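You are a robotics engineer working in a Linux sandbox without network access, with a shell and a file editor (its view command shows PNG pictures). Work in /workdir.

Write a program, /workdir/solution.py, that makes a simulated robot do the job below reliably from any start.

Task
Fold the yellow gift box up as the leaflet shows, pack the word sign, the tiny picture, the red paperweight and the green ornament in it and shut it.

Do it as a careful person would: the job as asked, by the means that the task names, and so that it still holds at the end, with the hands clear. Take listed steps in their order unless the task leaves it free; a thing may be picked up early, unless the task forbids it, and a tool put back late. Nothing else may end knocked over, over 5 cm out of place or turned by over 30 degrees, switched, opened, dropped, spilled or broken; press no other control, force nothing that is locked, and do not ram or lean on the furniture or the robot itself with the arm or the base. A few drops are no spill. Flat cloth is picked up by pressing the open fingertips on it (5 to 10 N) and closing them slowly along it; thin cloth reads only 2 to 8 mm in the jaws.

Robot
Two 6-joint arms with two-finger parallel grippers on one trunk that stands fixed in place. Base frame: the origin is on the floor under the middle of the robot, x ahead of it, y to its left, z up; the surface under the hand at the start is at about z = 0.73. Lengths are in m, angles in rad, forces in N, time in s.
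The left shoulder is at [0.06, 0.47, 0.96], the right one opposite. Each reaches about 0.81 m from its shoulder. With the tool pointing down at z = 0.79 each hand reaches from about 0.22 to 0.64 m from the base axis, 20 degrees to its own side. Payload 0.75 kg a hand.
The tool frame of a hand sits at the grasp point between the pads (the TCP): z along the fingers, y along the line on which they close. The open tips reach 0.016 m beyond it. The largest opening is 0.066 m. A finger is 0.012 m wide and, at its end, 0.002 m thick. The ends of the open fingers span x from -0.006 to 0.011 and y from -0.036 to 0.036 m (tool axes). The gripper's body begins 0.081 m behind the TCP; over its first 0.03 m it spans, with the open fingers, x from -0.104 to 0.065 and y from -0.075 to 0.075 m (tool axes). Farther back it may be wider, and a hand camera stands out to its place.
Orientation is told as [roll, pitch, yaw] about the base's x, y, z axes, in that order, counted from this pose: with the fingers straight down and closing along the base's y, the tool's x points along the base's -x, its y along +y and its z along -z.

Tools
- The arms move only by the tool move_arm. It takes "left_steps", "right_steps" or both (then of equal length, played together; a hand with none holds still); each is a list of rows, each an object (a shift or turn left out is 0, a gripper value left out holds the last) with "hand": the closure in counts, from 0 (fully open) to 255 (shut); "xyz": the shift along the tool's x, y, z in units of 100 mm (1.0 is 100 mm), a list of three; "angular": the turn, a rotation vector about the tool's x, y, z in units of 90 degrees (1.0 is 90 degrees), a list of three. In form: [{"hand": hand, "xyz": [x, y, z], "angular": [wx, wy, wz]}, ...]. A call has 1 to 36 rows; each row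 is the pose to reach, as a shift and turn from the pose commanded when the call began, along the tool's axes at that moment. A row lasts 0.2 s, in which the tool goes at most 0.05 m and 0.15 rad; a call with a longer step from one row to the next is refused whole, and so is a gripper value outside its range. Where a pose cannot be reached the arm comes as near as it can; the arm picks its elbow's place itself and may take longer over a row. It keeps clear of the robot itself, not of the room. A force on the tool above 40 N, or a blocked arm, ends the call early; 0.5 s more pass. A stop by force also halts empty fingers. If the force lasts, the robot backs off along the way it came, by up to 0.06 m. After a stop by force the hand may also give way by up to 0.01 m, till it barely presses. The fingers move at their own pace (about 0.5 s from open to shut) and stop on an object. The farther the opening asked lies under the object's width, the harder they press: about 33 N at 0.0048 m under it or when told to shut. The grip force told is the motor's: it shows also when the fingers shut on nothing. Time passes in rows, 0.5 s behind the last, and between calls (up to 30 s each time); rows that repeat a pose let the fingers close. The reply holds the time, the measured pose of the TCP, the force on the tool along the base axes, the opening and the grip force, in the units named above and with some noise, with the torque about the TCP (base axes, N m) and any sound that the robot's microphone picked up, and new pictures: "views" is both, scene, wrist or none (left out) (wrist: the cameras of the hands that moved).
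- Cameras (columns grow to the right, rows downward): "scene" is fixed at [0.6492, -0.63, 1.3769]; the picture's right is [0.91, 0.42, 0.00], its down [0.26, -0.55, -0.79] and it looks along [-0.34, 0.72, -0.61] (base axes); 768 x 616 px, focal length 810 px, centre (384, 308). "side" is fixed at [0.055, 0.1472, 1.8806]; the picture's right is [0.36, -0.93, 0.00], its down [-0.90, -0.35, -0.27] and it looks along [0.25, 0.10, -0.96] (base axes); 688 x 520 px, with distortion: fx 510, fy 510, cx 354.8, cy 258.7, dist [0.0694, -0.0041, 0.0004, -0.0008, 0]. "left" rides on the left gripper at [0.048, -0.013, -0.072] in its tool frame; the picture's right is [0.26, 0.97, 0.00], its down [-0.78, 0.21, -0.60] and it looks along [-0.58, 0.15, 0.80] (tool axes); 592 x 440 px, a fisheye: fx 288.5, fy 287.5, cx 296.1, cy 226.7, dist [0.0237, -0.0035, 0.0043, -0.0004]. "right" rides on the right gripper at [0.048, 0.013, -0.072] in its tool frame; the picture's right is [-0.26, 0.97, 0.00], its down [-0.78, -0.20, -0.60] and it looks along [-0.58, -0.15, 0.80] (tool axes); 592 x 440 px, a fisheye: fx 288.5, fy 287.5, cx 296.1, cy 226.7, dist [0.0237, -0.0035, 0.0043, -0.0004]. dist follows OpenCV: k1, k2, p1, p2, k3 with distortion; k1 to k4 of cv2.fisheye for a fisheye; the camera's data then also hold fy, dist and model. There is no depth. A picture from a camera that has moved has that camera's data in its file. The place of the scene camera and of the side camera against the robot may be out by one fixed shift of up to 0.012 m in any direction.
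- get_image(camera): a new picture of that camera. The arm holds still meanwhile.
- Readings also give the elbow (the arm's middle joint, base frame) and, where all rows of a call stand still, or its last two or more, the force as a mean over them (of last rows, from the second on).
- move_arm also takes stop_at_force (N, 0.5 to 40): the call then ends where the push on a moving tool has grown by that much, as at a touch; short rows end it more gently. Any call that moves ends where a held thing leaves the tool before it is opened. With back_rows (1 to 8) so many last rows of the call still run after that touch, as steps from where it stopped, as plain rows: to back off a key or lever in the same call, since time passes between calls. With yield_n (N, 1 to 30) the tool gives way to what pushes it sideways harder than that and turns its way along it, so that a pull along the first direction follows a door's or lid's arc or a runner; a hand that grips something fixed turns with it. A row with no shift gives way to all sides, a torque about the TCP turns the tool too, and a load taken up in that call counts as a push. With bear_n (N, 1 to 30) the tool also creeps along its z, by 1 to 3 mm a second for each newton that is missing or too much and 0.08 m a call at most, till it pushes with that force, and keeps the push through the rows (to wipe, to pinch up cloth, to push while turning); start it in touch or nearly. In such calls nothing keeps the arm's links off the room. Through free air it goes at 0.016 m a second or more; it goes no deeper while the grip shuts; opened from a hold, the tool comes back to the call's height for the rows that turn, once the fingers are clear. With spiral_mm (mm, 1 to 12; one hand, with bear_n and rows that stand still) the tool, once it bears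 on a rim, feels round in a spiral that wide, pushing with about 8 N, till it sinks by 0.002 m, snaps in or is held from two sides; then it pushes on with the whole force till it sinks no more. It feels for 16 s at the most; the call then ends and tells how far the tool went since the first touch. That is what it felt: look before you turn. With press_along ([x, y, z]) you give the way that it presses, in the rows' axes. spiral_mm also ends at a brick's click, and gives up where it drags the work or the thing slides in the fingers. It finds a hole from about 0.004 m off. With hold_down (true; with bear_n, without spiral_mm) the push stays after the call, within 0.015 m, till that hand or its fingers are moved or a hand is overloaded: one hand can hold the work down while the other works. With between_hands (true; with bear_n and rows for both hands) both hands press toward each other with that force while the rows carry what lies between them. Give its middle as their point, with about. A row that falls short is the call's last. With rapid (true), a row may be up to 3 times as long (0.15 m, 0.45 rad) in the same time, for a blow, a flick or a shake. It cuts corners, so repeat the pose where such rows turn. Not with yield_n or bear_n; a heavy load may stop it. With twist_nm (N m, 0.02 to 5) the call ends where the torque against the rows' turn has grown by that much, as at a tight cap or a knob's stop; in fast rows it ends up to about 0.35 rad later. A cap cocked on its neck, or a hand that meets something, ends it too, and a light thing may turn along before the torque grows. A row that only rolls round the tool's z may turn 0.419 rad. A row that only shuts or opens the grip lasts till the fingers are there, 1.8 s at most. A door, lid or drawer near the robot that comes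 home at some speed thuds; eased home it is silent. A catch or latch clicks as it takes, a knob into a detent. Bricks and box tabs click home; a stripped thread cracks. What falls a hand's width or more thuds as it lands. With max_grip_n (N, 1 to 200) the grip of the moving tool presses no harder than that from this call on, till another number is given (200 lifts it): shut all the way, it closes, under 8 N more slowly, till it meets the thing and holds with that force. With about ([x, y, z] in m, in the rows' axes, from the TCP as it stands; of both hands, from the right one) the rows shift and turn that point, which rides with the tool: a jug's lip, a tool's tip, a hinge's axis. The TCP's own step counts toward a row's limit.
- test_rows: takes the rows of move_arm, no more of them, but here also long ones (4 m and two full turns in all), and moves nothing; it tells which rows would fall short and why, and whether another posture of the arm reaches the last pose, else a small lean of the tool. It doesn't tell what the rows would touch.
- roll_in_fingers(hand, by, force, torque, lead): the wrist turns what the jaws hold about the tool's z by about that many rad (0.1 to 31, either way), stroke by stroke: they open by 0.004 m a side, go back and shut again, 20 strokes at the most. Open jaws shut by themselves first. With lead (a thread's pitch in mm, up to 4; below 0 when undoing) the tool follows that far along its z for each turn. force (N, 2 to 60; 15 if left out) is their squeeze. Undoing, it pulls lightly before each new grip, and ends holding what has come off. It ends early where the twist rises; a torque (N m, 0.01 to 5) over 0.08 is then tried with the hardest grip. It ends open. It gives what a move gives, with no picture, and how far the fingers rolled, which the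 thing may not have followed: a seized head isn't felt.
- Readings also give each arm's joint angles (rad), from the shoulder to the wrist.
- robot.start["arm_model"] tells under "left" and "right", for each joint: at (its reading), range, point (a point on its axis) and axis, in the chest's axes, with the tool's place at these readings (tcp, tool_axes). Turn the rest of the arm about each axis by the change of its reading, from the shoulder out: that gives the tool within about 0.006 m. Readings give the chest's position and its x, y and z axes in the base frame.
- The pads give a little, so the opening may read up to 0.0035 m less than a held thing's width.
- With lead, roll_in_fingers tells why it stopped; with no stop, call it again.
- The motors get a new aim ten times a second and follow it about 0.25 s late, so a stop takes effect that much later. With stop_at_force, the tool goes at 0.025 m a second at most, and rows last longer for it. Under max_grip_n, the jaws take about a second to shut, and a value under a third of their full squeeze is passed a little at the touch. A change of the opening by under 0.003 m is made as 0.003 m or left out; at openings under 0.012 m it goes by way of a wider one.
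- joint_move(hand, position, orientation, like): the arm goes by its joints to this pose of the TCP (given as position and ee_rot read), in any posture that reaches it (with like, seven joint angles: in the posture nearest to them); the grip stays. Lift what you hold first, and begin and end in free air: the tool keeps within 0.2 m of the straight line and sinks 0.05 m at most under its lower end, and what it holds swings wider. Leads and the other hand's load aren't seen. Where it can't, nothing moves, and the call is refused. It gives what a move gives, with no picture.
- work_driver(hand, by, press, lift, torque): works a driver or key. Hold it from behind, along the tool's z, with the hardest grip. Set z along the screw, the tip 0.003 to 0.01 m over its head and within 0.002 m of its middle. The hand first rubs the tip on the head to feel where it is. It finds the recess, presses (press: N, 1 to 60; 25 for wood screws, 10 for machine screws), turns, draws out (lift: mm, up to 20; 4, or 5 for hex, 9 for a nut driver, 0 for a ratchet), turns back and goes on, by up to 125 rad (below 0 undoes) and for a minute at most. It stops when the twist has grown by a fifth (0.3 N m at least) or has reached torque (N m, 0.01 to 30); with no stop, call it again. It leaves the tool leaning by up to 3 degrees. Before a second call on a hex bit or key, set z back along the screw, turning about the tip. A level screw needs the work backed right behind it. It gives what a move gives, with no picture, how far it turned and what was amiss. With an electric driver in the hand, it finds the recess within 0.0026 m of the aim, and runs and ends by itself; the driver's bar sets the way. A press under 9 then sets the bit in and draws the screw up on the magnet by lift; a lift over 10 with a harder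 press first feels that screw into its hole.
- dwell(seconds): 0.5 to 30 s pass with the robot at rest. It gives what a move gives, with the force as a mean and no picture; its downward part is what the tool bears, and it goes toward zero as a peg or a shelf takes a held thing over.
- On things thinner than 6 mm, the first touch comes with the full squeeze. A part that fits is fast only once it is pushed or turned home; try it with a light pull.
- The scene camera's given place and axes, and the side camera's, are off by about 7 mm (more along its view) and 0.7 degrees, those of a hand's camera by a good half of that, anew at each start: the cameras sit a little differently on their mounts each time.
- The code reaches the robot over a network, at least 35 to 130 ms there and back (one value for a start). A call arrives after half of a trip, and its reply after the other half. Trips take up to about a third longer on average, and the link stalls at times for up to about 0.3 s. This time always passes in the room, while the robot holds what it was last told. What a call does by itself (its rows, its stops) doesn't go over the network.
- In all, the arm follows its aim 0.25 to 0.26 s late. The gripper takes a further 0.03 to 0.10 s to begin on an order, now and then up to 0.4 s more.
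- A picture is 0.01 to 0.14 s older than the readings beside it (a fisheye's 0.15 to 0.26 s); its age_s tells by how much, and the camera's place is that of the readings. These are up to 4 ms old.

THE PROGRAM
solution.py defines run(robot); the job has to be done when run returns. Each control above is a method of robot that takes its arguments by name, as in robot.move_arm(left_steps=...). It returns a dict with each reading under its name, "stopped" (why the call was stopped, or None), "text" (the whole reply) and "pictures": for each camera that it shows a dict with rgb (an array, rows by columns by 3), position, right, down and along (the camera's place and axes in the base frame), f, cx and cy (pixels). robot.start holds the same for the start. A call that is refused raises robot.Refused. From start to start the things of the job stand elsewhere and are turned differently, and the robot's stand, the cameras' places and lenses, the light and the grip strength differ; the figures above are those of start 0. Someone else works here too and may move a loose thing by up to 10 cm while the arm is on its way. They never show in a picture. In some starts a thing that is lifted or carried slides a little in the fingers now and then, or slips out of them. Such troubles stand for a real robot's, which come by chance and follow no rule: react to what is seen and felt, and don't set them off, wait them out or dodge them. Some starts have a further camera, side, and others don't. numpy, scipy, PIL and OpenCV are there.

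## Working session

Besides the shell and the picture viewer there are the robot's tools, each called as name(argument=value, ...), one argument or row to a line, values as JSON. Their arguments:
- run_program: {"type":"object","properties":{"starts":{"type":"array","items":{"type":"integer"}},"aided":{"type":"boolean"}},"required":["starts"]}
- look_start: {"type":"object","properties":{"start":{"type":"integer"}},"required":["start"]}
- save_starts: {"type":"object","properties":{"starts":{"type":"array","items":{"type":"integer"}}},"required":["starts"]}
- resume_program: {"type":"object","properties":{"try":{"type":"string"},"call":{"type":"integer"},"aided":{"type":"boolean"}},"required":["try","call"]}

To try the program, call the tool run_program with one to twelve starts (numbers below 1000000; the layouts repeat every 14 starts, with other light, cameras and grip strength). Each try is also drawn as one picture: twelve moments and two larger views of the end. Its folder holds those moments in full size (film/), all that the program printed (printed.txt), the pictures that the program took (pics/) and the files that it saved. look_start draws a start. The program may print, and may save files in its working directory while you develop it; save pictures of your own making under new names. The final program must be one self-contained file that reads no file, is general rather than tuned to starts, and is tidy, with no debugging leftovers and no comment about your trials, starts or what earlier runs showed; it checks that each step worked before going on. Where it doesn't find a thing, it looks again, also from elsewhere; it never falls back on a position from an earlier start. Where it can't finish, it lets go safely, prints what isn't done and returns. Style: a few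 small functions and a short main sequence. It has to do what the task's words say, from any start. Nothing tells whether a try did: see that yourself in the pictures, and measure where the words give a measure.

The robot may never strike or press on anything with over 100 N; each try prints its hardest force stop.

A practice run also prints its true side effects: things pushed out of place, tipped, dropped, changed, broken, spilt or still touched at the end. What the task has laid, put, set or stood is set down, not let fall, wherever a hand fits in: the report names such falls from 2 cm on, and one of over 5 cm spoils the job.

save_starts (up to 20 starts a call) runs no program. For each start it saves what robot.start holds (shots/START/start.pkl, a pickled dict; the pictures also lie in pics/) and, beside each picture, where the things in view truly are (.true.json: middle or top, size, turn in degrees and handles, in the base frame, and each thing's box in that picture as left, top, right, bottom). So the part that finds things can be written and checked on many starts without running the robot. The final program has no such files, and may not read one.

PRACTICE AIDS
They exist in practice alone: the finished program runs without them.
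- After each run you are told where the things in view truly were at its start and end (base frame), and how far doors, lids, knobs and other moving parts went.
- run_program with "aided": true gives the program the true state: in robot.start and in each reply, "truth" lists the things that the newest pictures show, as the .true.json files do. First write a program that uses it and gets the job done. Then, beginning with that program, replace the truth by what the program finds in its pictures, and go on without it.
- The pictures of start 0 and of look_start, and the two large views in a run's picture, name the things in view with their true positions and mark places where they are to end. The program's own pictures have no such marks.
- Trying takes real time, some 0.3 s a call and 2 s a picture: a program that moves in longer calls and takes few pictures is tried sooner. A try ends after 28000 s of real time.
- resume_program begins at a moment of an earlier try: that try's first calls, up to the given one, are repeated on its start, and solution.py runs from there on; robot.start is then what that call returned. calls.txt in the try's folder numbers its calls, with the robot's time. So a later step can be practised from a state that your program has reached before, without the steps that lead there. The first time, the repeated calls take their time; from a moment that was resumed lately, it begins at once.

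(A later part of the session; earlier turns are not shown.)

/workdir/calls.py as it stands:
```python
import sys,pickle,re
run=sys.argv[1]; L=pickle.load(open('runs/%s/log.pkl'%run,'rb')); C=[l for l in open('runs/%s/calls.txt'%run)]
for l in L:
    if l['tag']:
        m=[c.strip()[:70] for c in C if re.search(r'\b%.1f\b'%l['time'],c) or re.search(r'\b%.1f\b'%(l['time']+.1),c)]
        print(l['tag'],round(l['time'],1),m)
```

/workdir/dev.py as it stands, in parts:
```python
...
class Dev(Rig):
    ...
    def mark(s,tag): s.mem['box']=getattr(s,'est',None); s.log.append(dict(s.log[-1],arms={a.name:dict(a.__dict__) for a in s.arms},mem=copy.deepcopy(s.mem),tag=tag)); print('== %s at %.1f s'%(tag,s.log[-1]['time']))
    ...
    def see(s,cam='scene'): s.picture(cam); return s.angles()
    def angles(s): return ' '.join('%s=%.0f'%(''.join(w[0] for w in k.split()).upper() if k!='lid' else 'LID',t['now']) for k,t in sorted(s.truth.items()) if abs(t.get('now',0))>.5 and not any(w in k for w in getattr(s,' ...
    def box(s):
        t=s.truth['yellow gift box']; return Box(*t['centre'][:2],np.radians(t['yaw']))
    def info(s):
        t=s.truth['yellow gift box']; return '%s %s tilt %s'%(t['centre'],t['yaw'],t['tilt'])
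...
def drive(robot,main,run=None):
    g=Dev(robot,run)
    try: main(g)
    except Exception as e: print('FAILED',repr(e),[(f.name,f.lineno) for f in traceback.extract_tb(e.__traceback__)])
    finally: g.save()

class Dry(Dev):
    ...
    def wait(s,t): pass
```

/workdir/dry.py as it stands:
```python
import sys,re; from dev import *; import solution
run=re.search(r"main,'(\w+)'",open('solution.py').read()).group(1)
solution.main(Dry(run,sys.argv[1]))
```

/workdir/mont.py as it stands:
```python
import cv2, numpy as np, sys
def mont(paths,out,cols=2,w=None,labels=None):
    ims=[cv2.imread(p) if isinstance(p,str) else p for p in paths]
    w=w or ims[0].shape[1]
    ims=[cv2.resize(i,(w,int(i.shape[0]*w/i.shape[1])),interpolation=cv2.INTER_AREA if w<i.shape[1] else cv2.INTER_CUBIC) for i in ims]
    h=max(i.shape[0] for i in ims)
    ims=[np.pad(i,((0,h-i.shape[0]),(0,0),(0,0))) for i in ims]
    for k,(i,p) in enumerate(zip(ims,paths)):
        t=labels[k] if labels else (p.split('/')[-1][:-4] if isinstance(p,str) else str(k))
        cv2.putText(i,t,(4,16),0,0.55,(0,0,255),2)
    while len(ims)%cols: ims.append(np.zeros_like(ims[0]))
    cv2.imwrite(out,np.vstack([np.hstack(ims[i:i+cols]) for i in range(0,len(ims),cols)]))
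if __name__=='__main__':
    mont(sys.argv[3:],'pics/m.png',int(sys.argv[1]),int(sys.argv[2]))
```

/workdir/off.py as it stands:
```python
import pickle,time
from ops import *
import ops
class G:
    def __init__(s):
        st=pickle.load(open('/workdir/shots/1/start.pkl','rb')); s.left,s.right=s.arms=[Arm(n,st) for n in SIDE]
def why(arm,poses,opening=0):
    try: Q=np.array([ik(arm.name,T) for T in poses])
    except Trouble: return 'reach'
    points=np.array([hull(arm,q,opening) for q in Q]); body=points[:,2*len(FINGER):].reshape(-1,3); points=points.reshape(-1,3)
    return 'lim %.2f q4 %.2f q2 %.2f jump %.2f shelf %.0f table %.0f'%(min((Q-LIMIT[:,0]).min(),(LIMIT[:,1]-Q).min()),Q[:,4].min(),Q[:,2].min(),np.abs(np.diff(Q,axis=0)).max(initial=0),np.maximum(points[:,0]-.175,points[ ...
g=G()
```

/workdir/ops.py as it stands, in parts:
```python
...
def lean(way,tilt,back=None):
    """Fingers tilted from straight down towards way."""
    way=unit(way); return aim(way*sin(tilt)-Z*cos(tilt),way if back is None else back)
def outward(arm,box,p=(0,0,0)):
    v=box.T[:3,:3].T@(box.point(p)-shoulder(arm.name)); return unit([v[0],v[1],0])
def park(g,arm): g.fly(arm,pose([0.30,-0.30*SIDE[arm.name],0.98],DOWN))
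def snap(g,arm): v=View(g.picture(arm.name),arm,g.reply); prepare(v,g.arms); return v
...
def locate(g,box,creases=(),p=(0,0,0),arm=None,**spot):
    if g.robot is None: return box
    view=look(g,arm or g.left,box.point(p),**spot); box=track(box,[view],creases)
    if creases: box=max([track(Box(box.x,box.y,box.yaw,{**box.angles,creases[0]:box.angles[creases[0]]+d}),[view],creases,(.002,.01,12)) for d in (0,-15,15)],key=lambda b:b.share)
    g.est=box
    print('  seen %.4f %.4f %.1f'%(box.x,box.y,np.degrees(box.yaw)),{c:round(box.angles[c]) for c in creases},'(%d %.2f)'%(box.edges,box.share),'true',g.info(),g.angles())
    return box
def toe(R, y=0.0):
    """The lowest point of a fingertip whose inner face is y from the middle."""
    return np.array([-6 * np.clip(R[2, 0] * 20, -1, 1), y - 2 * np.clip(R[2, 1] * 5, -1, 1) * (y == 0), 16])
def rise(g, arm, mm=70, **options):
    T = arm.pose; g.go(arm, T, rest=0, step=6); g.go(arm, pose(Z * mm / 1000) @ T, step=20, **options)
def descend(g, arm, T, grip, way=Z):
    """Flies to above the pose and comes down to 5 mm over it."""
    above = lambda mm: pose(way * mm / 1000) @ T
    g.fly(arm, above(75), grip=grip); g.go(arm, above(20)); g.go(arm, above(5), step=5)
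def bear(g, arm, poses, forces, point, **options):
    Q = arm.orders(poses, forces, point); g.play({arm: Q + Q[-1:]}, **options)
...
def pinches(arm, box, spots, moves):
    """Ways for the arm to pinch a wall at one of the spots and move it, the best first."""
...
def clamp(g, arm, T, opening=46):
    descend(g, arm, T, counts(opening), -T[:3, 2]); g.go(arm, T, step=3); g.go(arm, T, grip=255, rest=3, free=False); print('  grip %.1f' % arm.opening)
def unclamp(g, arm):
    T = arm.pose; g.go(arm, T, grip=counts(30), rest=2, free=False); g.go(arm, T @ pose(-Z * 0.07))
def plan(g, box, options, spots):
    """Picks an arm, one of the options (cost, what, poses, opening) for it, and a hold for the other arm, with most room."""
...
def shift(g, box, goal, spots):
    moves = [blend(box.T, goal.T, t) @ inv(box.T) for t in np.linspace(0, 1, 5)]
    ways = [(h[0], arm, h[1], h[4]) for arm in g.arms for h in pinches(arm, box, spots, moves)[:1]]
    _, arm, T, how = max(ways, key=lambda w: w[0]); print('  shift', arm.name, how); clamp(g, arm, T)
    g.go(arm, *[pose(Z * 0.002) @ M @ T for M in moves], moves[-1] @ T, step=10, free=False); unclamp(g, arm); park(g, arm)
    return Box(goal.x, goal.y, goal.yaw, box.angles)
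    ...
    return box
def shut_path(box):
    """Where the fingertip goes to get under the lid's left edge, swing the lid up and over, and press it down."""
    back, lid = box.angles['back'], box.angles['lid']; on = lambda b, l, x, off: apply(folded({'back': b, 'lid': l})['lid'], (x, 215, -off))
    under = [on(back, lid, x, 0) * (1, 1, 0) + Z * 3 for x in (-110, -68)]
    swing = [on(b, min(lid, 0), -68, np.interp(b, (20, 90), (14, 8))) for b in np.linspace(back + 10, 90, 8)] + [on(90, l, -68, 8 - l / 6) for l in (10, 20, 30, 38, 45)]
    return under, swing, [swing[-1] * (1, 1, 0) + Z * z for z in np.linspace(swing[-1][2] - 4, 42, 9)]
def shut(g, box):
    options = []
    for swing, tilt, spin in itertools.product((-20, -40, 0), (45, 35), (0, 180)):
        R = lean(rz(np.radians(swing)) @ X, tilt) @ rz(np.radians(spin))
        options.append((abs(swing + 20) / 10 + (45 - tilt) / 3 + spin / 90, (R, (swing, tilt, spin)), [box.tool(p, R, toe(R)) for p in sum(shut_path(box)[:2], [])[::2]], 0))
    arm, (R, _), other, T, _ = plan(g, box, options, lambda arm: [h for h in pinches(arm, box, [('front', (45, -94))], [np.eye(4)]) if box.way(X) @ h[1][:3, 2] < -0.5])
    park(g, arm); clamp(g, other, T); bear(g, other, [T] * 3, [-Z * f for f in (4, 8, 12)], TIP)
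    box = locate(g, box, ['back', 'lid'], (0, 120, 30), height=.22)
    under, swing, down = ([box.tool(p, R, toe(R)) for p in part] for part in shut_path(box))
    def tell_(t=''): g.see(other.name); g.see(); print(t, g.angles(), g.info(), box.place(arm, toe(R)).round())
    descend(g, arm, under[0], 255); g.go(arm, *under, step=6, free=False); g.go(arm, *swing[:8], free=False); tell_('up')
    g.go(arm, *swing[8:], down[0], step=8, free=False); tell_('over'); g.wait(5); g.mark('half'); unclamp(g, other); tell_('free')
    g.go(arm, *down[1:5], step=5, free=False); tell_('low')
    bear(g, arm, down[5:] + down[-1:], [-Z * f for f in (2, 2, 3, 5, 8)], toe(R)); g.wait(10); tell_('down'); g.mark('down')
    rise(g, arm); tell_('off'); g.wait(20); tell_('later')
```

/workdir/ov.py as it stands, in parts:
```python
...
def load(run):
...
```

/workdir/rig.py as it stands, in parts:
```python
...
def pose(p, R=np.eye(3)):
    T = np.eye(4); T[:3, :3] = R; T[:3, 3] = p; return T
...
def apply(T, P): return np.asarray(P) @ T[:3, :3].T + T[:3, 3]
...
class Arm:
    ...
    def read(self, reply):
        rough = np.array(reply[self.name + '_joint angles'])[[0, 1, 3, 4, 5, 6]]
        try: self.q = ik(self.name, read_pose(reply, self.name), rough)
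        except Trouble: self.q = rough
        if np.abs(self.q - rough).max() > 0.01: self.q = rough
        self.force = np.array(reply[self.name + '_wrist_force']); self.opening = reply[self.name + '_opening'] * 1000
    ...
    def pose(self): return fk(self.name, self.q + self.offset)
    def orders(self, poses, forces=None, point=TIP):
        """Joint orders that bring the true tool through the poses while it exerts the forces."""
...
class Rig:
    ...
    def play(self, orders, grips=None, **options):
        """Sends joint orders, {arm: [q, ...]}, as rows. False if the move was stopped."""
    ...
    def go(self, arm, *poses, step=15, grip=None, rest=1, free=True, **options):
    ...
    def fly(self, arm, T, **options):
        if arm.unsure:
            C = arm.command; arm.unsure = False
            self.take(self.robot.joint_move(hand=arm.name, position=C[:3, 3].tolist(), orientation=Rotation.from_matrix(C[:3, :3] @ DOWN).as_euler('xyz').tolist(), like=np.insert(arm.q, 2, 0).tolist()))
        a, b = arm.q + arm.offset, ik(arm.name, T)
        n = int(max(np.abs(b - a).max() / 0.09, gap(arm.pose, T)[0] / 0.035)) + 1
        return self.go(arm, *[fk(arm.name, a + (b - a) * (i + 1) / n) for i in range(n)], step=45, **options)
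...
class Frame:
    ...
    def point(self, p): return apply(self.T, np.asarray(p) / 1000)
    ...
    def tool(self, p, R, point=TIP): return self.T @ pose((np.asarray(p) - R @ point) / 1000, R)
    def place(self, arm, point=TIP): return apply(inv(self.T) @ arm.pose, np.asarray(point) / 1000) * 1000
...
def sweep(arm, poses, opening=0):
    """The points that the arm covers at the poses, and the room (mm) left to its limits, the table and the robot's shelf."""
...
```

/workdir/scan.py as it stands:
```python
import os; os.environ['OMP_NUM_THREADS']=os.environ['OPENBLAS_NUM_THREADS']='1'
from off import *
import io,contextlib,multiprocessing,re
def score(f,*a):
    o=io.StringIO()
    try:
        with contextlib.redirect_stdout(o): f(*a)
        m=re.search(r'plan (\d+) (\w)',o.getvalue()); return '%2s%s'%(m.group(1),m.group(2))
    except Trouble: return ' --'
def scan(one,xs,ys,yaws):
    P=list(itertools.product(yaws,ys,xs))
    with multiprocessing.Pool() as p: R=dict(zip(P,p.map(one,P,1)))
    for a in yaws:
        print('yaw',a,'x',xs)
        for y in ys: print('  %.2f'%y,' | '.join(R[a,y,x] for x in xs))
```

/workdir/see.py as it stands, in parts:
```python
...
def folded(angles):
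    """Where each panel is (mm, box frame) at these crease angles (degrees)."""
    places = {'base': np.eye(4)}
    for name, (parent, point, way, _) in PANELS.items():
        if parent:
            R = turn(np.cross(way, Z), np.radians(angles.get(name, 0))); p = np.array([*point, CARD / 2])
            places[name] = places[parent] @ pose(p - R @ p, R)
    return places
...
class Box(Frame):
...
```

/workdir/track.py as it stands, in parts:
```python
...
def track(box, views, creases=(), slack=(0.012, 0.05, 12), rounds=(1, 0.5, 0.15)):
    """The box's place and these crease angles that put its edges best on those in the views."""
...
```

resume_program(
  try="runs/054_start1",
  call=534,
  aided=true,
)

```text
start 1: the program ran to its end; ended at 1637 s after 79 calls; force stops 0; side effects: gift box lid is still touched; picture: runs/056_start1/film.png
truly, at the start (base frame, m): yellow gift box middle [0.292, 0.093, 0.731], turned -47.0 degrees; word sign middle [0.559, -0.056, 0.75], turned -60.0 degrees; yellow gift box inside top [0.293, 0.094, 0.733], turned -47.0 degrees; tiny picture middle [0.596, -0.151, 0.748], turned -74.0 degrees; red paperweight middle [0.466, -0.092, 0.751], turned -52.0 degrees; green ornament middle [0.504, -0.179, 0.75], turned -86.0 degrees; yellow gift box back wall middle [0.358, 0.154, 0.731], turned to -0.0 degrees (shut 90.0, open 0.0); yellow gift box right back ear middle [0.429, 0.076, 0.731], turned to 0.0 degrees (shut 90.0, open 0.0); yellow gift box right side middle [0.363, 0.015, 0.731], turned to 0.0 degrees (shut 90.0, open 0.0); yellow gift box left back ear middle [0.287, 0.231, 0.731], turned to 0.0 degrees (shut 90.0, open 0.0); yellow gift box lid middle [0.421, 0.211, 0.731], turned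 to -0.0 degrees (shut 90.0, open 0.0); yellow gift box left side middle [0.221, 0.17, 0.731], turned to 0.0 degrees (shut 90.0, open 0.0); yellow gift box right front ear middle [0.296, -0.046, 0.731], turned to 0.0 degrees (shut 90.0, open 0.0); yellow gift box front wall middle [0.225, 0.032, 0.731], turned to -0.0 degrees (shut 90.0, open 0.0); yellow gift box right lid wing middle [0.488, 0.143, 0.731], turned to 0.0 degrees (shut 90.0, open 0.0); yellow gift box left lid wing middle [0.358, 0.283, 0.731], turned to 0.0 degrees (shut 90.0, open 0.0)
truly, at the end (base frame, m): yellow gift box middle [0.306, 0.082, 0.731], turned -35.0 degrees; word sign middle [0.559, -0.056, 0.75], turned -60.0 degrees; yellow gift box inside top [0.307, 0.084, 0.733], turned -35.0 degrees; tiny picture middle [0.596, -0.151, 0.748], turned -74.0 degrees; red paperweight middle [0.466, -0.092, 0.751], turned -52.0 degrees; green ornament middle [0.504, -0.179, 0.75], turned -86.0 degrees; yellow gift box left lid wing middle [0.241, 0.129, 0.764], turned to 94.6 degrees (shut 90.0, open 0.0); yellow gift box left side middle [0.235, 0.132, 0.751], turned to 88.9 degrees (shut 90.0, open 0.0); yellow gift box left back ear middle [0.292, 0.173, 0.751], turned to 92.8 degrees (shut 90.0, open 0.0); yellow gift box lid middle [0.308, 0.086, 0.778], turned to 82.4 degrees (shut 90.0, open 0.0); yellow gift box left front ear middle [0.216, 0.062, 0.751], turned to 89.5 degrees (shut 90.0, open 0.0); yellow gift box right lid wing middle [0.37, 0.038, 0.765], turned to 103.0 degrees (shut 90.0, open 0.0); yellow gift box wall top middle [0.267, 0.027, 0.771], turned to 85.8 degrees (shut 90.0, open 0.0); yellow gift box lid flap middle [0.272, 0.034, 0.771], turned to 103.1 degrees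 (shut 90.0, open 0.0); yellow gift box right side middle [0.375, 0.033, 0.751], turned to 91.7 degrees (shut 90.0, open 0.0); yellow gift box back wall middle [0.346, 0.14, 0.751], turned to 90.8 degrees (shut 90.0, open 0.0)
truly, parts that move: yellow gift box back wall turns from 90 (shut) to 0 (open) degrees: -0 at the start, -0 to 90.8 on the way, 90.8 at the end; yellow gift box right back ear turns from 90 (shut) to 0 (open) degrees: 0 at the start, 0 to 94.7 on the way, 94.5 at the end; yellow gift box right side turns from 90 (shut) to 0 (open) degrees: 0 at the start, 0 to 91.8 on the way, 91.7 at the end; yellow gift box left back ear turns from 90 (shut) to 0 (open) degrees: 0 at the start, 0 to 92.8 on the way, 92.8 at the end; yellow gift box lid turns from 90 (shut) to 0 (open) degrees: -0 at the start, -4.2 to 82.4 on the way, 82.4 at the end; yellow gift box left side turns from 90 (shut) to 0 (open) degrees: 0 at the start, 0 to 89.3 on the way, 88.9 at the end; yellow gift box right front ear turns from 90 (shut) to 0 (open) degrees: 0 at the start, 0 to 0 on the way, 0 at the end; yellow gift box front wall turns from 90 (shut) to 0 (open) degrees: -0 at the start, -0 to 90.6 on the way, 89.2 at the end
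restored 549 1417.2 1417.2 flaps
  plan 26 left (38, 0, 90) hold ('front', (30, -92), 0, 1, -20)
  grip 8.7
  seen 0.3273 0.1225 -17.0 {'back': 17, 'lid': 0} (912 0.74) true [0.324, 0.118, 0.731] -19.0 tilt 0 BW=19 LLW=82 LS=89 LID=-4 LF=73 RLW=83 RS=92
BW=1 LLW=82 LS=89 LID=-1 LF=73 RLW=83 RS=92 [0.324, 0.118, 0.731] -18.0 tilt 0
BW=1 LLW=158 LS=89 LID=-2 LF=73 RLW=83 RS=92 [0.324, 0.118, 0.731] -19.0 tilt 0 [ 2.6  1.3 -1.8]
-> BW=1 LLW=95 LS=89 LID=-2 LF=73 RLW=83 RS=92 [0.324, 0.118, 0.731] -19.0 tilt 0
  plan 26 left (38, 30, 0) hold ('front', (30, -92), 0, 1, -20)
  seen 0.3281 0.1240 -17.5 {'back': 6, 'lid': 1} (934 0.80) true [0.324, 0.118, 0.731] -19.0 tilt 0 BW=6 LLW=95 LS=89 LID=-2 LF=73 RLW=83 RS=92
LLW=95 LS=89 LF=73 RLW=82 RS=92 [0.324, 0.118, 0.731] -19.0 tilt 0
LLW=95 LS=89 LF=73 RLW=172 RS=92 [0.324, 0.119, 0.731] -18.0 tilt 0 [-2.3  1.1 -4.4]
-> LLW=95 LS=89 LID=-2 LF=73 RLW=103 RS=92 [0.324, 0.119, 0.731] -18.0 tilt 0
  plan 26 left (38, 0, 0) hold ('front', (30, -92), 0, 1, -20)
  seen 0.3277 0.1247 -17.3 {'back': 2, 'lid': 3} (918 0.76) true [0.324, 0.119, 0.731] -18.0 tilt 0 BW=5 LLW=95 LS=89 LID=-2 LF=73 RLW=103 RS=92
BW=5 LLW=95 LS=89 LID=-4 LF=67 RLW=103 RS=92 [0.324, 0.119, 0.731] -18.0 tilt 0
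LLW=95 LS=89 LF=172 RLW=103 RS=92 [0.324, 0.119, 0.731] -18.0 tilt 0 [ 4.  -2.1  1.4]
-> LLW=95 LS=89 LID=-2 LF=103 RLW=103 RS=92 [0.324, 0.119, 0.731] -18.0 tilt 0
== mashed at 1561.2 s
  shift left ('front', (0, -92), 0, 1, 0)
  grip 8.7
== station at 1581.2 s
  plan 24 left (-40, 45, 0) hold ('front', (45, -94), 0, 1, 35)
  grip 8.7
  seen 0.3075 0.0877 -37.7 {'back': 7, 'lid': -15} (968 0.75) true [0.303, 0.083, 0.731] -39.0 tilt 0 BW=6 LLW=95 LS=89 LID=-2 LF=103 RLW=103 RS=92
up BW=6 LLW=95 LS=89 LID=9 LF=103 RLW=103 RS=92 [0.31, 0.081, 0.733] -42.0 tilt 1 [-69. 112. 139.]
over BW=6 LLW=95 LS=89 LID=43 LF=103 RLW=110 RS=92 [0.305, 0.081, 0.731] -39.0 tilt 0 [-66.   3. 114.]
== half at 1629.1 s
free BW=6 LLW=95 LS=89 LID=43 LF=103 RLW=103 RS=92 [0.303, 0.08, 0.732] -36.0 tilt 0 [-68.   1. 113.]
low BW=6 LLW=95 LS=89 LID=62 LF=103 RLW=103 RS=92 [0.305, 0.08, 0.731] -35.0 tilt 0 [-69.  -1.  78.]
   >> 1637s left hand out of reach, approached as far as the arm can: row 3 (row 3: the arm would meet the robot's body; short by 0.003 m and 0.0 rad)
FAILED Trouble('the arm fell short') [('drive', 57), ('main', 10), ('shut', 332), ('bear', 44), ('play', 44), ('send', 45), ('play', 127)]
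```

```bash
cd /workdir && tail -8 runs/056_start1/calls.txt; python3 calls.py 056_start1 | tail -3; cat > solution.py <<'E'
import sys; sys.path.insert(0,'/workdir')
from dev import *; from ops import *
def run(robot): drive(robot,main,'056_start1')
def main(g):
    g.hide=['front','top','inner','ear']; box=Box(.31,.087,np.radians(-34),dict(back=90,lid=62)); arm=g.right
    def tell_(t=''): g.see(arm.name); g.see(); print(t, g.angles(), g.info(), box.place(arm).round(), arm.force)
    R=lean(outward(arm,box),30); P=lambda z:box.tool((35,-45,z),R,toe(R))
    g.go(arm,pose(Z*.06)@arm.pose,grip=255); g.fly(arm,P(130)); g.go(arm,P(90),P(65),step=6,free=False); tell_('on'); rise(g,g.left); park(g,g.left); g.mark('on')
    g.go(arm,P(50),step=4,free=False); tell_('50')
    bear(g,arm,[P(z) for z in (47,45,44,43,43,43)],[-Z*f for f in (2,2,3,5,8,10)],toe(R)); tell_('down'); g.wait(20); tell_('held'); g.mark('down')
    g.go(arm,P(43),P(60),step=3,free=False); tell_('60'); rise(g,arm); tell_('off'); g.wait(20); tell_('later')
E
```

```text
606 1630.7 s move_arm
607 1633.2 s move_arm
608 1633.3 s get_image
609 1633.4 s get_image
610 1635.8 s move_arm
611 1636.0 s get_image
612 1636.1 s get_image
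613 1637.3 s move_arm
mashed 1561.2 ['576 1561.2 s move_arm']
station 1581.2 ['585 1581.2 s move_arm']
half 1629.1 ['605 1629.1 s dwell']
```

resume_program(
  try="runs/056_start1",
  call=612,
  aided=true,
)

```text
start 1: the program ran to its end; ended at 1711 s after 27 calls; force stops 0; side effects: none; picture: runs/057_start1/film.png
truly, at the start (base frame, m): yellow gift box middle [0.292, 0.093, 0.731], turned -47.0 degrees; word sign middle [0.559, -0.056, 0.75], turned -60.0 degrees; yellow gift box inside top [0.293, 0.094, 0.733], turned -47.0 degrees; tiny picture middle [0.596, -0.151, 0.748], turned -74.0 degrees; red paperweight middle [0.466, -0.092, 0.751], turned -52.0 degrees; green ornament middle [0.504, -0.179, 0.75], turned -86.0 degrees; yellow gift box back wall middle [0.358, 0.154, 0.731], turned to -0.0 degrees (shut 90.0, open 0.0); yellow gift box right back ear middle [0.429, 0.076, 0.731], turned to 0.0 degrees (shut 90.0, open 0.0); yellow gift box right side middle [0.363, 0.015, 0.731], turned to 0.0 degrees (shut 90.0, open 0.0); yellow gift box left back ear middle [0.287, 0.231, 0.731], turned to 0.0 degrees (shut 90.0, open 0.0); yellow gift box lid middle [0.421, 0.211, 0.731], turned to -0.0 degrees (shut 90.0, open 0.0); yellow gift box left side middle [0.221, 0.17, 0.731], turned to 0.0 degrees (shut 90.0, open 0.0); yellow gift box right front ear middle [0.296, -0.046, 0.731], turned to 0.0 degrees (shut 90.0, open 0.0); yellow gift box front wall middle [0.225, 0.032, 0.731], turned to -0.0 degrees (shut 90.0, open 0.0); yellow gift box right lid wing middle [0.488, 0.143, 0.731], turned to 0.0 degrees (shut 90.0, open 0.0); yellow gift box left lid wing middle [0.358, 0.283, 0.731], turned to 0.0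 degrees (shut 90.0, open 0.0)
truly, at the end (base frame, m): yellow gift box middle [0.312, 0.097, 0.731], turned -33.0 degrees; word sign middle [0.559, -0.056, 0.75], turned -60.0 degrees; yellow gift box inside top [0.313, 0.098, 0.733], turned -33.0 degrees; tiny picture middle [0.596, -0.151, 0.748], turned -74.0 degrees; red paperweight middle [0.466, -0.092, 0.751], turned -52.0 degrees; green ornament middle [0.504, -0.179, 0.75], turned -86.0 degrees; yellow gift box wall top middle [0.275, 0.04, 0.771], turned to 85.9 degrees (shut 90.0, open 0.0); yellow gift box lid flap middle [0.342, 0.142, 0.883], turned to 103.0 degrees (shut 90.0, open 0.0); yellow gift box inner wall middle [0.277, 0.044, 0.752], turned to 93.0 degrees (shut 90.0, open 0.0); yellow gift box front wall middle [0.273, 0.038, 0.751], turned to 89.2 degrees (shut 90.0, open 0.0); yellow gift box right lid wing middle [0.414, 0.11, 0.825], turned to 102.9 degrees (shut 90.0, open 0.0); yellow gift box right side middle [0.383, 0.05, 0.751], turned to 91.7 degrees (shut 90.0, open 0.0); yellow gift box lid middle [0.357, 0.165, 0.826], turned to 51.7 degrees (shut 90.0, open 0.0); yellow gift box left front ear middle [0.223, 0.074, 0.751], turned to 89.5 degrees (shut 90.0, open 0.0); yellow gift box left lid wing middle [0.282, 0.197, 0.825], turned to 94.6 degrees (shut 90.0, open 0.0); yellow gift box right back ear middle [0.401, 0.118, 0.75], turned to 91.1 degrees (shut 90.0, open 0.0)
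truly, parts that move: yellow gift box back wall turns from 90 (shut) to 0 (open) degrees: -0 at the start, -0 to 90.8 on the way, 90.8 at the end; yellow gift box right back ear turns from 90 (shut) to 0 (open) degrees: 0 at the start, 0 to 94.7 on the way, 91.1 at the end; yellow gift box right side turns from 90 (shut) to 0 (open) degrees: 0 at the start, 0 to 91.8 on the way, 91.7 at the end; yellow gift box left back ear turns from 90 (shut) to 0 (open) degrees: 0 at the start, 0 to 92.8 on the way, 92.4 at the end; yellow gift box lid turns from 90 (shut) to 0 (open) degrees: -0 at the start, -4.2 to 88.6 on the way, 51.7 at the end; yellow gift box left side turns from 90 (shut) to 0 (open) degrees: 0 at the start, 0 to 89.3 on the way, 88.8 at the end; yellow gift box right front ear turns from 90 (shut) to 0 (open) degrees: 0 at the start, 0 to 0 on the way, 0 at the end; yellow gift box front wall turns from 90 (shut) to 0 (open) degrees: -0 at the start, -0 to 90.6 on the way, 89.2 at the end
restored 630 1635.8 1636.1 None
on BW=91 LLW=95 LS=89 LID=78 LF=103 RLW=103 RS=92 [0.31, 0.093, 0.731] -34.0 tilt 0 [ 33. -40.  69.] [0.4 0.2 4. ]
== on at 1659.4 s
50 BW=91 LLW=95 LS=89 LID=85 LF=103 RLW=103 RS=92 [0.311, 0.096, 0.731] -34.0 tilt 0 [ 34. -41.  53.] [ 0.2 -0.1  4.2]
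down BW=91 LLW=95 LS=89 LID=88 LF=103 RLW=103 RS=92 [0.312, 0.096, 0.731] -34.0 tilt 0 [ 34. -41.  46.] [-1.6 -3.1 14.6]
held BW=91 LLW=95 LS=89 LID=89 LF=103 RLW=103 RS=92 [0.312, 0.096, 0.731] -33.0 tilt 0 [ 34. -40.  46.] [-0.6 -2.5 14.6]
== down at 1684.1 s
60 BW=91 LLW=95 LS=89 LID=52 LF=103 RLW=103 RS=92 [0.312, 0.097, 0.731] -33.0 tilt 0 [ 33. -40.  62.] [ 0.6  0.6 -5.6]
off BW=91 LLW=95 LS=89 LID=52 LF=103 RLW=103 RS=92 [0.312, 0.097, 0.731] -33.0 tilt 0 [ 34. -41. 131.] [-0.4 -0.3 -6.2]
later BW=91 LLW=95 LS=89 LID=52 LF=103 RLW=103 RS=92 [0.312, 0.097, 0.731] -33.0 tilt 0 [ 33. -38. 139.] [ 1.5  1.5 -3.8]
```

```bash
cd /workdir && F=$(ls runs/057_start1/pics/*.png | tail -12); python3 mont.py 4 440 $F; python3 calls.py 057_start1 | tail -2
```

```text
on 1659.4 ['620 1659.4 s move_arm']
down 1684.1 ['627 1684.1 s dwell', '628 1684.2 s get_image']
```

View /workdir/pics/m.png

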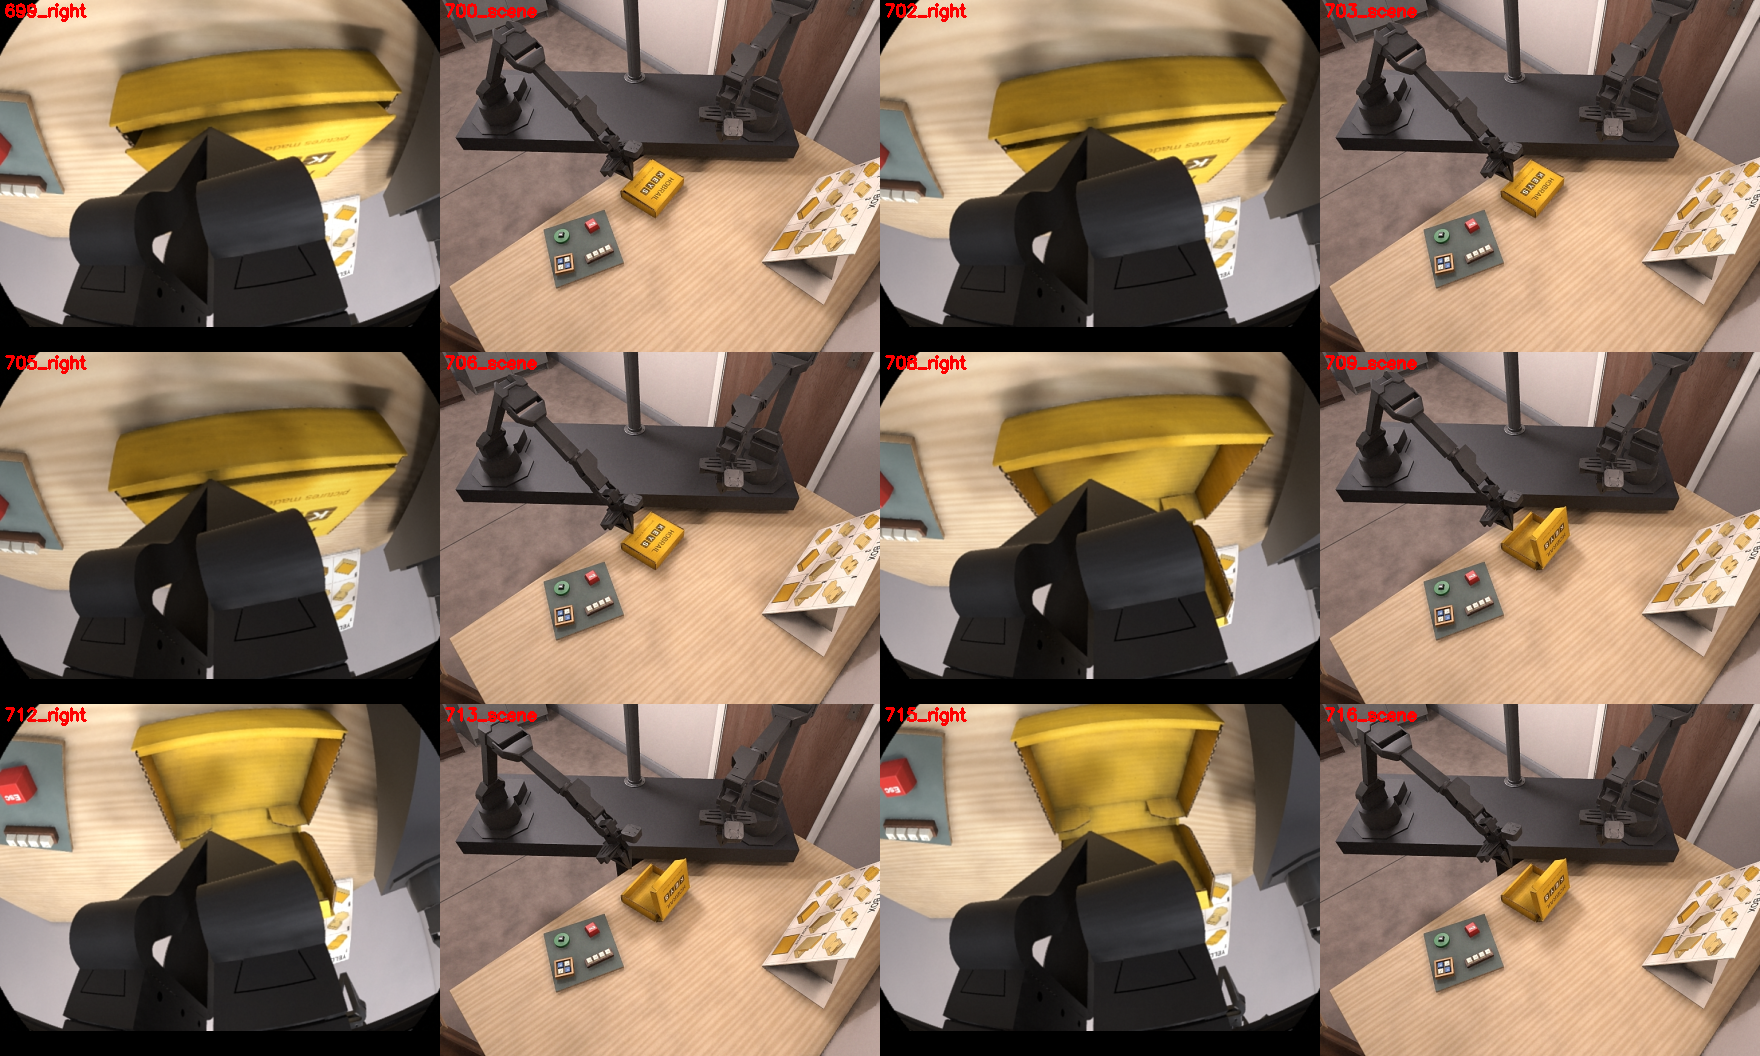

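```bash
cd /workdir
python3 - <<'E'
s=open('ops.py').read()
s=s[:s.index('def shut_path')]
s+='''def shut_path(box):
    """Where the fingertip goes to get under the lid's left edge, swing the lid up and over, and press it down."""
    back, lid = box.angles['back'], max(box.angles['lid'], -5); on = lambda b, l, x, off: apply(folded({'back': b, 'lid': l})['lid'], (x, 215, -off))
    under = [on(back, lid, x, 0) * (1, 1, 0) + Z * 3 for x in (-110, -68)]
    swing = [on(b, min(lid, 0), -68, np.interp(b, (20, 90), (14, 8))) for b in np.linspace(back + 10, 90, 8)] + [on(90, l, -68, 8 - l / 6) for l in (10, 20, 30, 38, 45)]
    return under, swing, [swing[-1] * (1, 1, 0) + Z * z for z in np.linspace(swing[-1][2] - 4, 80, 5)]
def plan_swing(g, box):
    options = []
    for swing, tilt, spin in itertools.product((-20, -40, 0), (45, 35), (0, 180)):
        R = lean(rz(np.radians(swing)) @ X, tilt) @ rz(np.radians(spin))
        options.append((abs(swing + 20) / 10 + (45 - tilt) / 3 + spin / 90, (R, (swing, tilt, spin)), [box.tool(p, R, toe(R)) for p in sum(shut_path(box), [])[::-2]], 0))
    return plan(g, box, options, lambda arm: [h for h in pinches(arm, box, [('front', (45, -94))], [np.eye(4)]) if box.way(X) @ h[1][:3, 2] < -0.5])
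def swing_lid(g, box):
    arm, (R, _), other, T, _ = plan_swing(g, box)
    park(g, arm); clamp(g, other, T); bear(g, other, [T] * 3, [-Z * f for f in (4, 8, 12)], TIP)
    box = locate(g, box, ['back', 'lid'], (0, 120, 30), height=.22)
    under, swing, down = ([box.tool(p, R, toe(R)) for p in part] for part in shut_path(box))
    descend(g, arm, under[0], 255); g.go(arm, *under, step=6, free=False); g.go(arm, *swing[:8], free=False, rest=0)
    g.go(arm, *swing[8:], down[0], step=8, free=False); unclamp(g, other); g.go(arm, *down[1:], step=5, free=False)
    box.angles.update(back=89, lid=62); return box
def plan_tuck(g, box):
    options = []; backs = []
    for x, tilt, cant in itertools.product((20, 35), (6, 9), (0, 10, 20)):
        R = lean(Y, tilt, X) @ ry(np.radians(cant)); at = lambda y, z, R=R, x=x: box.tool((x, y, z), R, (0, -33 * np.sign(R[1, 1]), 16))
        options.append((x / 15 + tilt - 6 + cant / 5, (at, x, (x, tilt, cant)), [at(-84, 90), at(-84, 56), at(-55, 56), at(-62, 42), at(-35, 42)], 66))
    for tilt, swing, spin in itertools.product((35, 45), (0, 30, 50), (0, 180)):
        R = lean(rz(np.radians(swing)) @ -Y, tilt) @ rz(np.radians(spin)); T = box.tool((25, 77, 26), R); P, room = sweep(g.left, [T, pose(box.way(Y * 0.02) + Z * 0.075) @ T])
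        if room > 3: backs.append((min(room, 25) - swing / 10 - (tilt - 35) / 5, R, TIP, P[:len(P) // 2], (tilt, swing, spin)))
    return plan(g, box, options, lambda arm: sorted(backs, key=lambda h: -h[0]) if arm is g.left else [])
def tuck_in(g, box):
    arm, (at, x, _), other, R, _ = plan_tuck(g, box)
    def tell_(t=''): g.see(arm.name); g.see(); print(t, g.angles(), g.info(), box.place(arm, (0, -33 * np.sign(at(0,0)[:3,1]@box.way(Y)), 16)).round(), box.place(other).round())
    g.fly(arm, at(-84, 140), grip=0, rest=2)
    if g.robot: box = track(box, [snap(g, arm)], ['lid']); print('seen',box.x,box.y,np.degrees(box.yaw),box.angles['lid'],box.share,g.info(),g.angles())
    arm, (at, x, _), other, R, _ = plan_tuck(g, box)
    g.go(arm, at(-84, 95)); g.go(arm, at(-84, 66), step=5, free=False); tell_('on'); rise(g, other)
    back = lambda y: box.tool((x, y, 26), R); descend(g, other, back(95), 255); g.go(other, back(95), back(79), step=5, free=False); tell_('backed')
    def both(poses, forces, **options):
        g.play({arm: arm.orders(poses, [box.way(Y * f - Z * p) for f, p in forces]), other: other.orders([back(77)] * len(poses), [box.way(-Y * f) for f, _ in forces])}, **options)
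    both([at(-84, 61)] + [at(y, 56) for y in np.linspace(-84, -55, 9)] + [at(-55, 56)] * 2, [(f, 2) for f in (0, 0, 0, 1, 2.5, 4, 6, 7.5, 9, 10, 10, 10)]); tell_('pushed')
    both([at(y, z) for y, z in zip(np.linspace(-56, -61, 6), np.linspace(54, 42, 6))] + [at(-61, 42)], [(f, p) for f, p in zip((10, 10, 10, 9, 7, 5, 4), (3, 4, 5, 6, 7, 8, 8))]); tell_('in')
    both([at(-64, 42)] * 3, [(2, 6), (0, 4), (0, 2)]); g.go(other, back(95), step=8, free=False); rise(g, other); park(g, other)
    g.go(arm, at(-64, 44), at(-66, 65), step=5, free=False); tell_('let go'); g.go(arm, at(-40, 65), at(-40, 52))
    bear(g, arm, [at(-40, z) for z in (49, 46, 44, 43, 42, 42)], [-Z * f for f in (1, 3, 5, 8, 10, 12)], TIP); g.wait(5); tell_('pressed')
    rise(g, arm); tell_('off'); g.wait(30); tell_('later')
'''
open('ops.py','w').write(s)
E
cat > t1.py <<'E'
from scan import *
def one(p):
    a,y,x=p; A={('side',-1):89,('side',1):89,'front':90,'top':90,'inner':90,'back':6,'lid':0}
    box=Box(x,y,np.radians(a),A); C=box.point([(sx*88,sy,0) for sx in(-1,1) for sy in (-73,73,245)]); u=(C[:,0]-C[:,1])/2**.5; v=(C[:,0]+C[:,1])/2**.5
    return score(plan_swing,g,box)+score(plan_tuck,g,box)+' u%.2f'%u.max()
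scan(one,[.29,.31,.33],[.05,.07,.09],[-30,-38,-46])
E
python3 t1.py; grep -n "" runs/056_start1/calls.txt | sed -n 555,568p; python3 - <<'E'
import pickle
L=pickle.load(open('/workdir/runs/056_start1/log.pkl','rb'))
for l in L[-100:-55]: print(round(l['time'],1), round(l['truth']['right lid wing']['now']), round(l['truth']['lid flap']['now']),end=' | ')
E
```

```text
yaw -30 x [0.29, 0.31, 0.33]
  0.05  --23r u0.27 | 14l23r u0.29 | 18l23r u0.30
  0.07  --23r u0.26 | 14l23r u0.27 | 18l23r u0.29
  0.09  --23r u0.25 | 14l22r u0.26 | 18l22r u0.27
yaw -38 x [0.29, 0.31, 0.33]
  0.05 15l23r u0.27 | 24l23r u0.28 | 24l23r u0.29
  0.07 15l23r u0.25 | 24l23r u0.27 | 24l23r u0.28
  0.09 15l23r u0.24 | 24l23r u0.25 | 24l23r u0.27
yaw -46 x [0.29, 0.31, 0.33]
  0.05 24l23r u0.26 | 24l23r u0.28 | 24l23r u0.29
  0.07 24l23r u0.25 | 24l23r u0.26 | 24l23r u0.28
  0.09 24l23r u0.23 | 24l23r u0.25 | 24l23r u0.26
555:555 1485.3 s move_arm
556:556 1487.4 s move_arm
557:557 1489.0 s move_arm
558:558 1491.6 s move_arm
559:559 1494.9 s move_arm
560:560 1505.5 s dwell
561:561 1505.6 s get_image
562:562 1510.2 s move_arm
563:563 1515.9 s move_arm
564:564 1516.0 s get_image
565:565 1523.1 s move_arm
566:566 1525.2 s move_arm
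567:567 1526.8 s move_arm
568:568 1529.4 s move_arm
1373.6 83 -1 | 1375.4 83 0 | 1381.3 83 123 | 1391.9 83 123 | 1391.9 83 123 | 1395.6 83 74 | 1397.2 83 73 | 1399.4 83 73 | 1399.4 83 73 | 1402.6 83 73 | 1404.2 83 73 | 1406.4 83 73 | 1410.7 83 73 | 1410.7 83 73 | 1413.6 83 73 | 1413.6 83 73 | 1417.2 103 103 | 1417.2 103 103 | 1419.2 83 73 | 1423.5 83 73 | 1425.5 83 73 | 1427.2 83 73 | 1428.4 83 73 | 1430.2 83 73 | 1431.6 83 73 | 1434.5 83 73 | 1434.5 83 73 | 1443.9 83 73 | 1446.0 83 73 | 1447.6 83 73 | 1450.2 83 73 | 1453.5 83 73 | 1464.1 83 73 | 1464.1 83 73 | 1468.4 83 73 | 1477.0 83 73 | 1479.0 83 73 | 1479.0 83 73 | 1485.3 83 73 | 1487.4 83 73 | 1489.0 83 73 | 1491.6 82 73 | 1494.9 169 73 | 1505.5 172 73 | 1505.5 172 73 | 
```

```bash
cd /workdir && cat > solution.py <<'E'
import sys; sys.path.insert(0,'/workdir')
from dev import *; from ops import *
def run(robot): drive(robot,main,'056_start1')
def main(g):
    g.hide=['front','top','inner','ear','side']; box=g.est; box.angles.update({('wing',-1):95,('wing',1):103,'tuck':73,'back':5,'lid':0})
    park(g,g.left); unclamp(g,g.right); park(g,g.right); g.mark('mashed')
    box=shift(g,box,Box(.315,.08,np.radians(-42)),[('front',(x,-92)) for x in (0,30)]); g.est=box; g.mark('station')
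    box=swing_lid(g,box); g.est=box; g.mark('swung'); tuck_in(g,box)
E
python3 dry.py mashed | grep -E 'plan|!!|Trouble|Error|shift'
```

```text
  shift left ('front', (0, -92), 0, 1, 0)
  plan 24 left (-40, 35, 0) hold ('front', (45, -94), 0, 1, 35)
  plan 23 right (35, 6, 20) hold (45, 30, 0)
  plan 23 right (35, 6, 20) hold (45, 30, 0)
```

resume_program(
  try="runs/056_start1",
  call=562,
  aided=true,
)

```text
start 1: the program ran to its end; ended at 1671 s after 71 calls; force stops 0; side effects: none; picture: runs/058_start1/film.png
truly, at the start (base frame, m): yellow gift box middle [0.292, 0.093, 0.731], turned -47.0 degrees; word sign middle [0.559, -0.056, 0.75], turned -60.0 degrees; yellow gift box inside top [0.293, 0.094, 0.733], turned -47.0 degrees; tiny picture middle [0.596, -0.151, 0.748], turned -74.0 degrees; red paperweight middle [0.466, -0.092, 0.751], turned -52.0 degrees; green ornament middle [0.504, -0.179, 0.75], turned -86.0 degrees; yellow gift box back wall middle [0.358, 0.154, 0.731], turned to -0.0 degrees (shut 90.0, open 0.0); yellow gift box right back ear middle [0.429, 0.076, 0.731], turned to 0.0 degrees (shut 90.0, open 0.0); yellow gift box right side middle [0.363, 0.015, 0.731], turned to 0.0 degrees (shut 90.0, open 0.0); yellow gift box left back ear middle [0.287, 0.231, 0.731], turned to 0.0 degrees (shut 90.0, open 0.0); yellow gift box lid middle [0.421, 0.211, 0.731], turned to -0.0 degrees (shut 90.0, open 0.0); yellow gift box left side middle [0.221, 0.17, 0.731], turned to 0.0 degrees (shut 90.0, open 0.0); yellow gift box right front ear middle [0.296, -0.046, 0.731], turned to 0.0 degrees (shut 90.0, open 0.0); yellow gift box front wall middle [0.225, 0.032, 0.731], turned to -0.0 degrees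 (shut 90.0, open 0.0); yellow gift box right lid wing middle [0.488, 0.143, 0.731], turned to 0.0 degrees (shut 90.0, open 0.0); yellow gift box left lid wing middle [0.358, 0.283, 0.731], turned to 0.0 degrees (shut 90.0, open 0.0)
truly, at the end (base frame, m): yellow gift box middle [0.357, 0.09, 0.731], turned -43.0 degrees; word sign middle [0.559, -0.056, 0.75], turned -60.0 degrees; yellow gift box inside top [0.358, 0.092, 0.733], turned -43.0 degrees; tiny picture middle [0.596, -0.151, 0.748], turned -74.0 degrees; red paperweight middle [0.466, -0.092, 0.751], turned -52.0 degrees; green ornament middle [0.504, -0.179, 0.75], turned -86.0 degrees; yellow gift box wall top middle [0.311, 0.041, 0.771], turned to 85.9 degrees (shut 90.0, open 0.0); yellow gift box inner wall middle [0.313, 0.044, 0.752], turned to 93.0 degrees (shut 90.0, open 0.0); yellow gift box front wall middle [0.309, 0.038, 0.751], turned to 89.2 degrees (shut 90.0, open 0.0); yellow gift box right side middle [0.419, 0.033, 0.751], turned to 91.7 degrees (shut 90.0, open 0.0); yellow gift box left front ear middle [0.266, 0.083, 0.751], turned to 89.5 degrees (shut 90.0, open 0.0); yellow gift box right back ear middle [0.449, 0.098, 0.75], turned to 87.2 degrees (shut 90.0, open 0.0); yellow gift box left side middle [0.294, 0.149, 0.751], turned to 89.0 degrees (shut 90.0, open 0.0); yellow gift box back wall middle [0.416, 0.154, 0.743], turned to 36.3 degrees (shut 90.0, open 0.0); yellow gift box left back ear middle [0.356, 0.182, 0.751], turned to 91.5 degrees (shut 90.0, open 0.0); yellow gift box right lid wing middle [0.506, 0.137, 0.815], turned to 103.1 degrees (shut 90.0, open 0.0)
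truly, parts that move: yellow gift box back wall turns from 90 (shut) to 0 (open) degrees: -0 at the start, -0 to 41.2 on the way, 36.3 at the end; yellow gift box right back ear turns from 90 (shut) to 0 (open) degrees: 0 at the start, 0 to 94.7 on the way, 87.2 at the end; yellow gift box right side turns from 90 (shut) to 0 (open) degrees: 0 at the start, 0 to 91.8 on the way, 91.7 at the end; yellow gift box left back ear turns from 90 (shut) to 0 (open) degrees: 0 at the start, 0 to 91.9 on the way, 91.5 at the end; yellow gift box lid turns from 90 (shut) to 0 (open) degrees: -0 at the start, -4.2 to 39 on the way, 12.7 at the end; yellow gift box left side turns from 90 (shut) to 0 (open) degrees: 0 at the start, 0 to 89.3 on the way, 89 at the end; yellow gift box right front ear turns from 90 (shut) to 0 (open) degrees: 0 at the start, 0 to 0 on the way, 0 at the end; yellow gift box front wall turns from 90 (shut) to 0 (open) degrees: -0 at the start, -0 to 90.5 on the way, 89.2 at the end
restored 577 1510.2 1510.2 None
== mashed at 1522.1 s
  shift left ('front', (0, -92), 0, 1, 0)
  grip 8.7
== station at 1541.9 s
  plan 24 left (-40, 35, 0) hold ('front', (45, -94), 0, 1, 35)
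  grip 8.7
  seen 0.3155 0.0769 -41.8 {'back': 5, 'lid': 1} (941 0.77) true [0.31, 0.071, 0.732] -43.0 tilt 0 BW=7 LLW=95 LID=-3 LF=73 RLW=103
== swung at 1586.9 s
  plan 23 right (35, 6, 20) hold (45, 30, 0)
seen 0.33703445227461226 0.0676028691284446 -39.25693713425552 88.13536592772942 0.5879561609412413 [0.319, 0.044, 0.731] -40.0 tilt 0 BW=41 LLW=95 LID=15 LF=66 RLW=130
  plan 23 right (35, 6, 20) hold (45, 30, 0)
on BW=41 LLW=95 LID=15 LF=66 RLW=130 [0.319, 0.044, 0.731] -40.0 tilt 0 [ 35. -86.  65.] [-87.  -7.  82.]
backed BW=33 LLW=95 LID=13 LF=71 RLW=103 [0.317, 0.059, 0.753] -52.0 tilt 18 [ 35. -87.  63.] [35. 79. 26.]
pushed BW=34 LLW=95 LID=13 LF=71 RLW=103 [0.337, 0.082, 0.756] -46.0 tilt 20 [ 41. -49.  59.] [28. 40. 28.]
in BW=35 LLW=95 LID=13 LF=71 RLW=103 [0.335, 0.08, 0.737] -46.0 tilt 5 [ 42. -64.  32.] [31. 59. 27.]
let go BW=36 LLW=95 LID=13 LF=69 RLW=103 [0.357, 0.09, 0.731] -43.0 tilt 0 [ 35. -68.  63.] [-176.  158.  234.]
pressed BW=36 LLW=95 LID=13 LF=69 RLW=103 [0.357, 0.09, 0.731] -43.0 tilt 0 [ 40. -50.  21.] [-177.  158.  234.]
off BW=36 LLW=95 LID=13 LF=69 RLW=103 [0.357, 0.09, 0.731] -43.0 tilt 0 [ 40. -49.  92.] [-178.  158.  235.]
later BW=36 LLW=95 LID=13 LF=69 RLW=103 [0.357, 0.09, 0.731] -43.0 tilt 0 [ 41. -46. 101.] [-179.  158.  235.]
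```

```bash
cd /workdir && F=$(ls runs/058_start1/pics/*.png | head -6); python3 mont.py 3 560 $F; python3 calls.py 058_start1 | tail -3
```

```text
mashed 1522.1 ['566 1522.1 s move_arm']
station 1541.9 ['575 1541.9 s move_arm']
swung 1586.9 ['593 1586.9 s move_arm']
```

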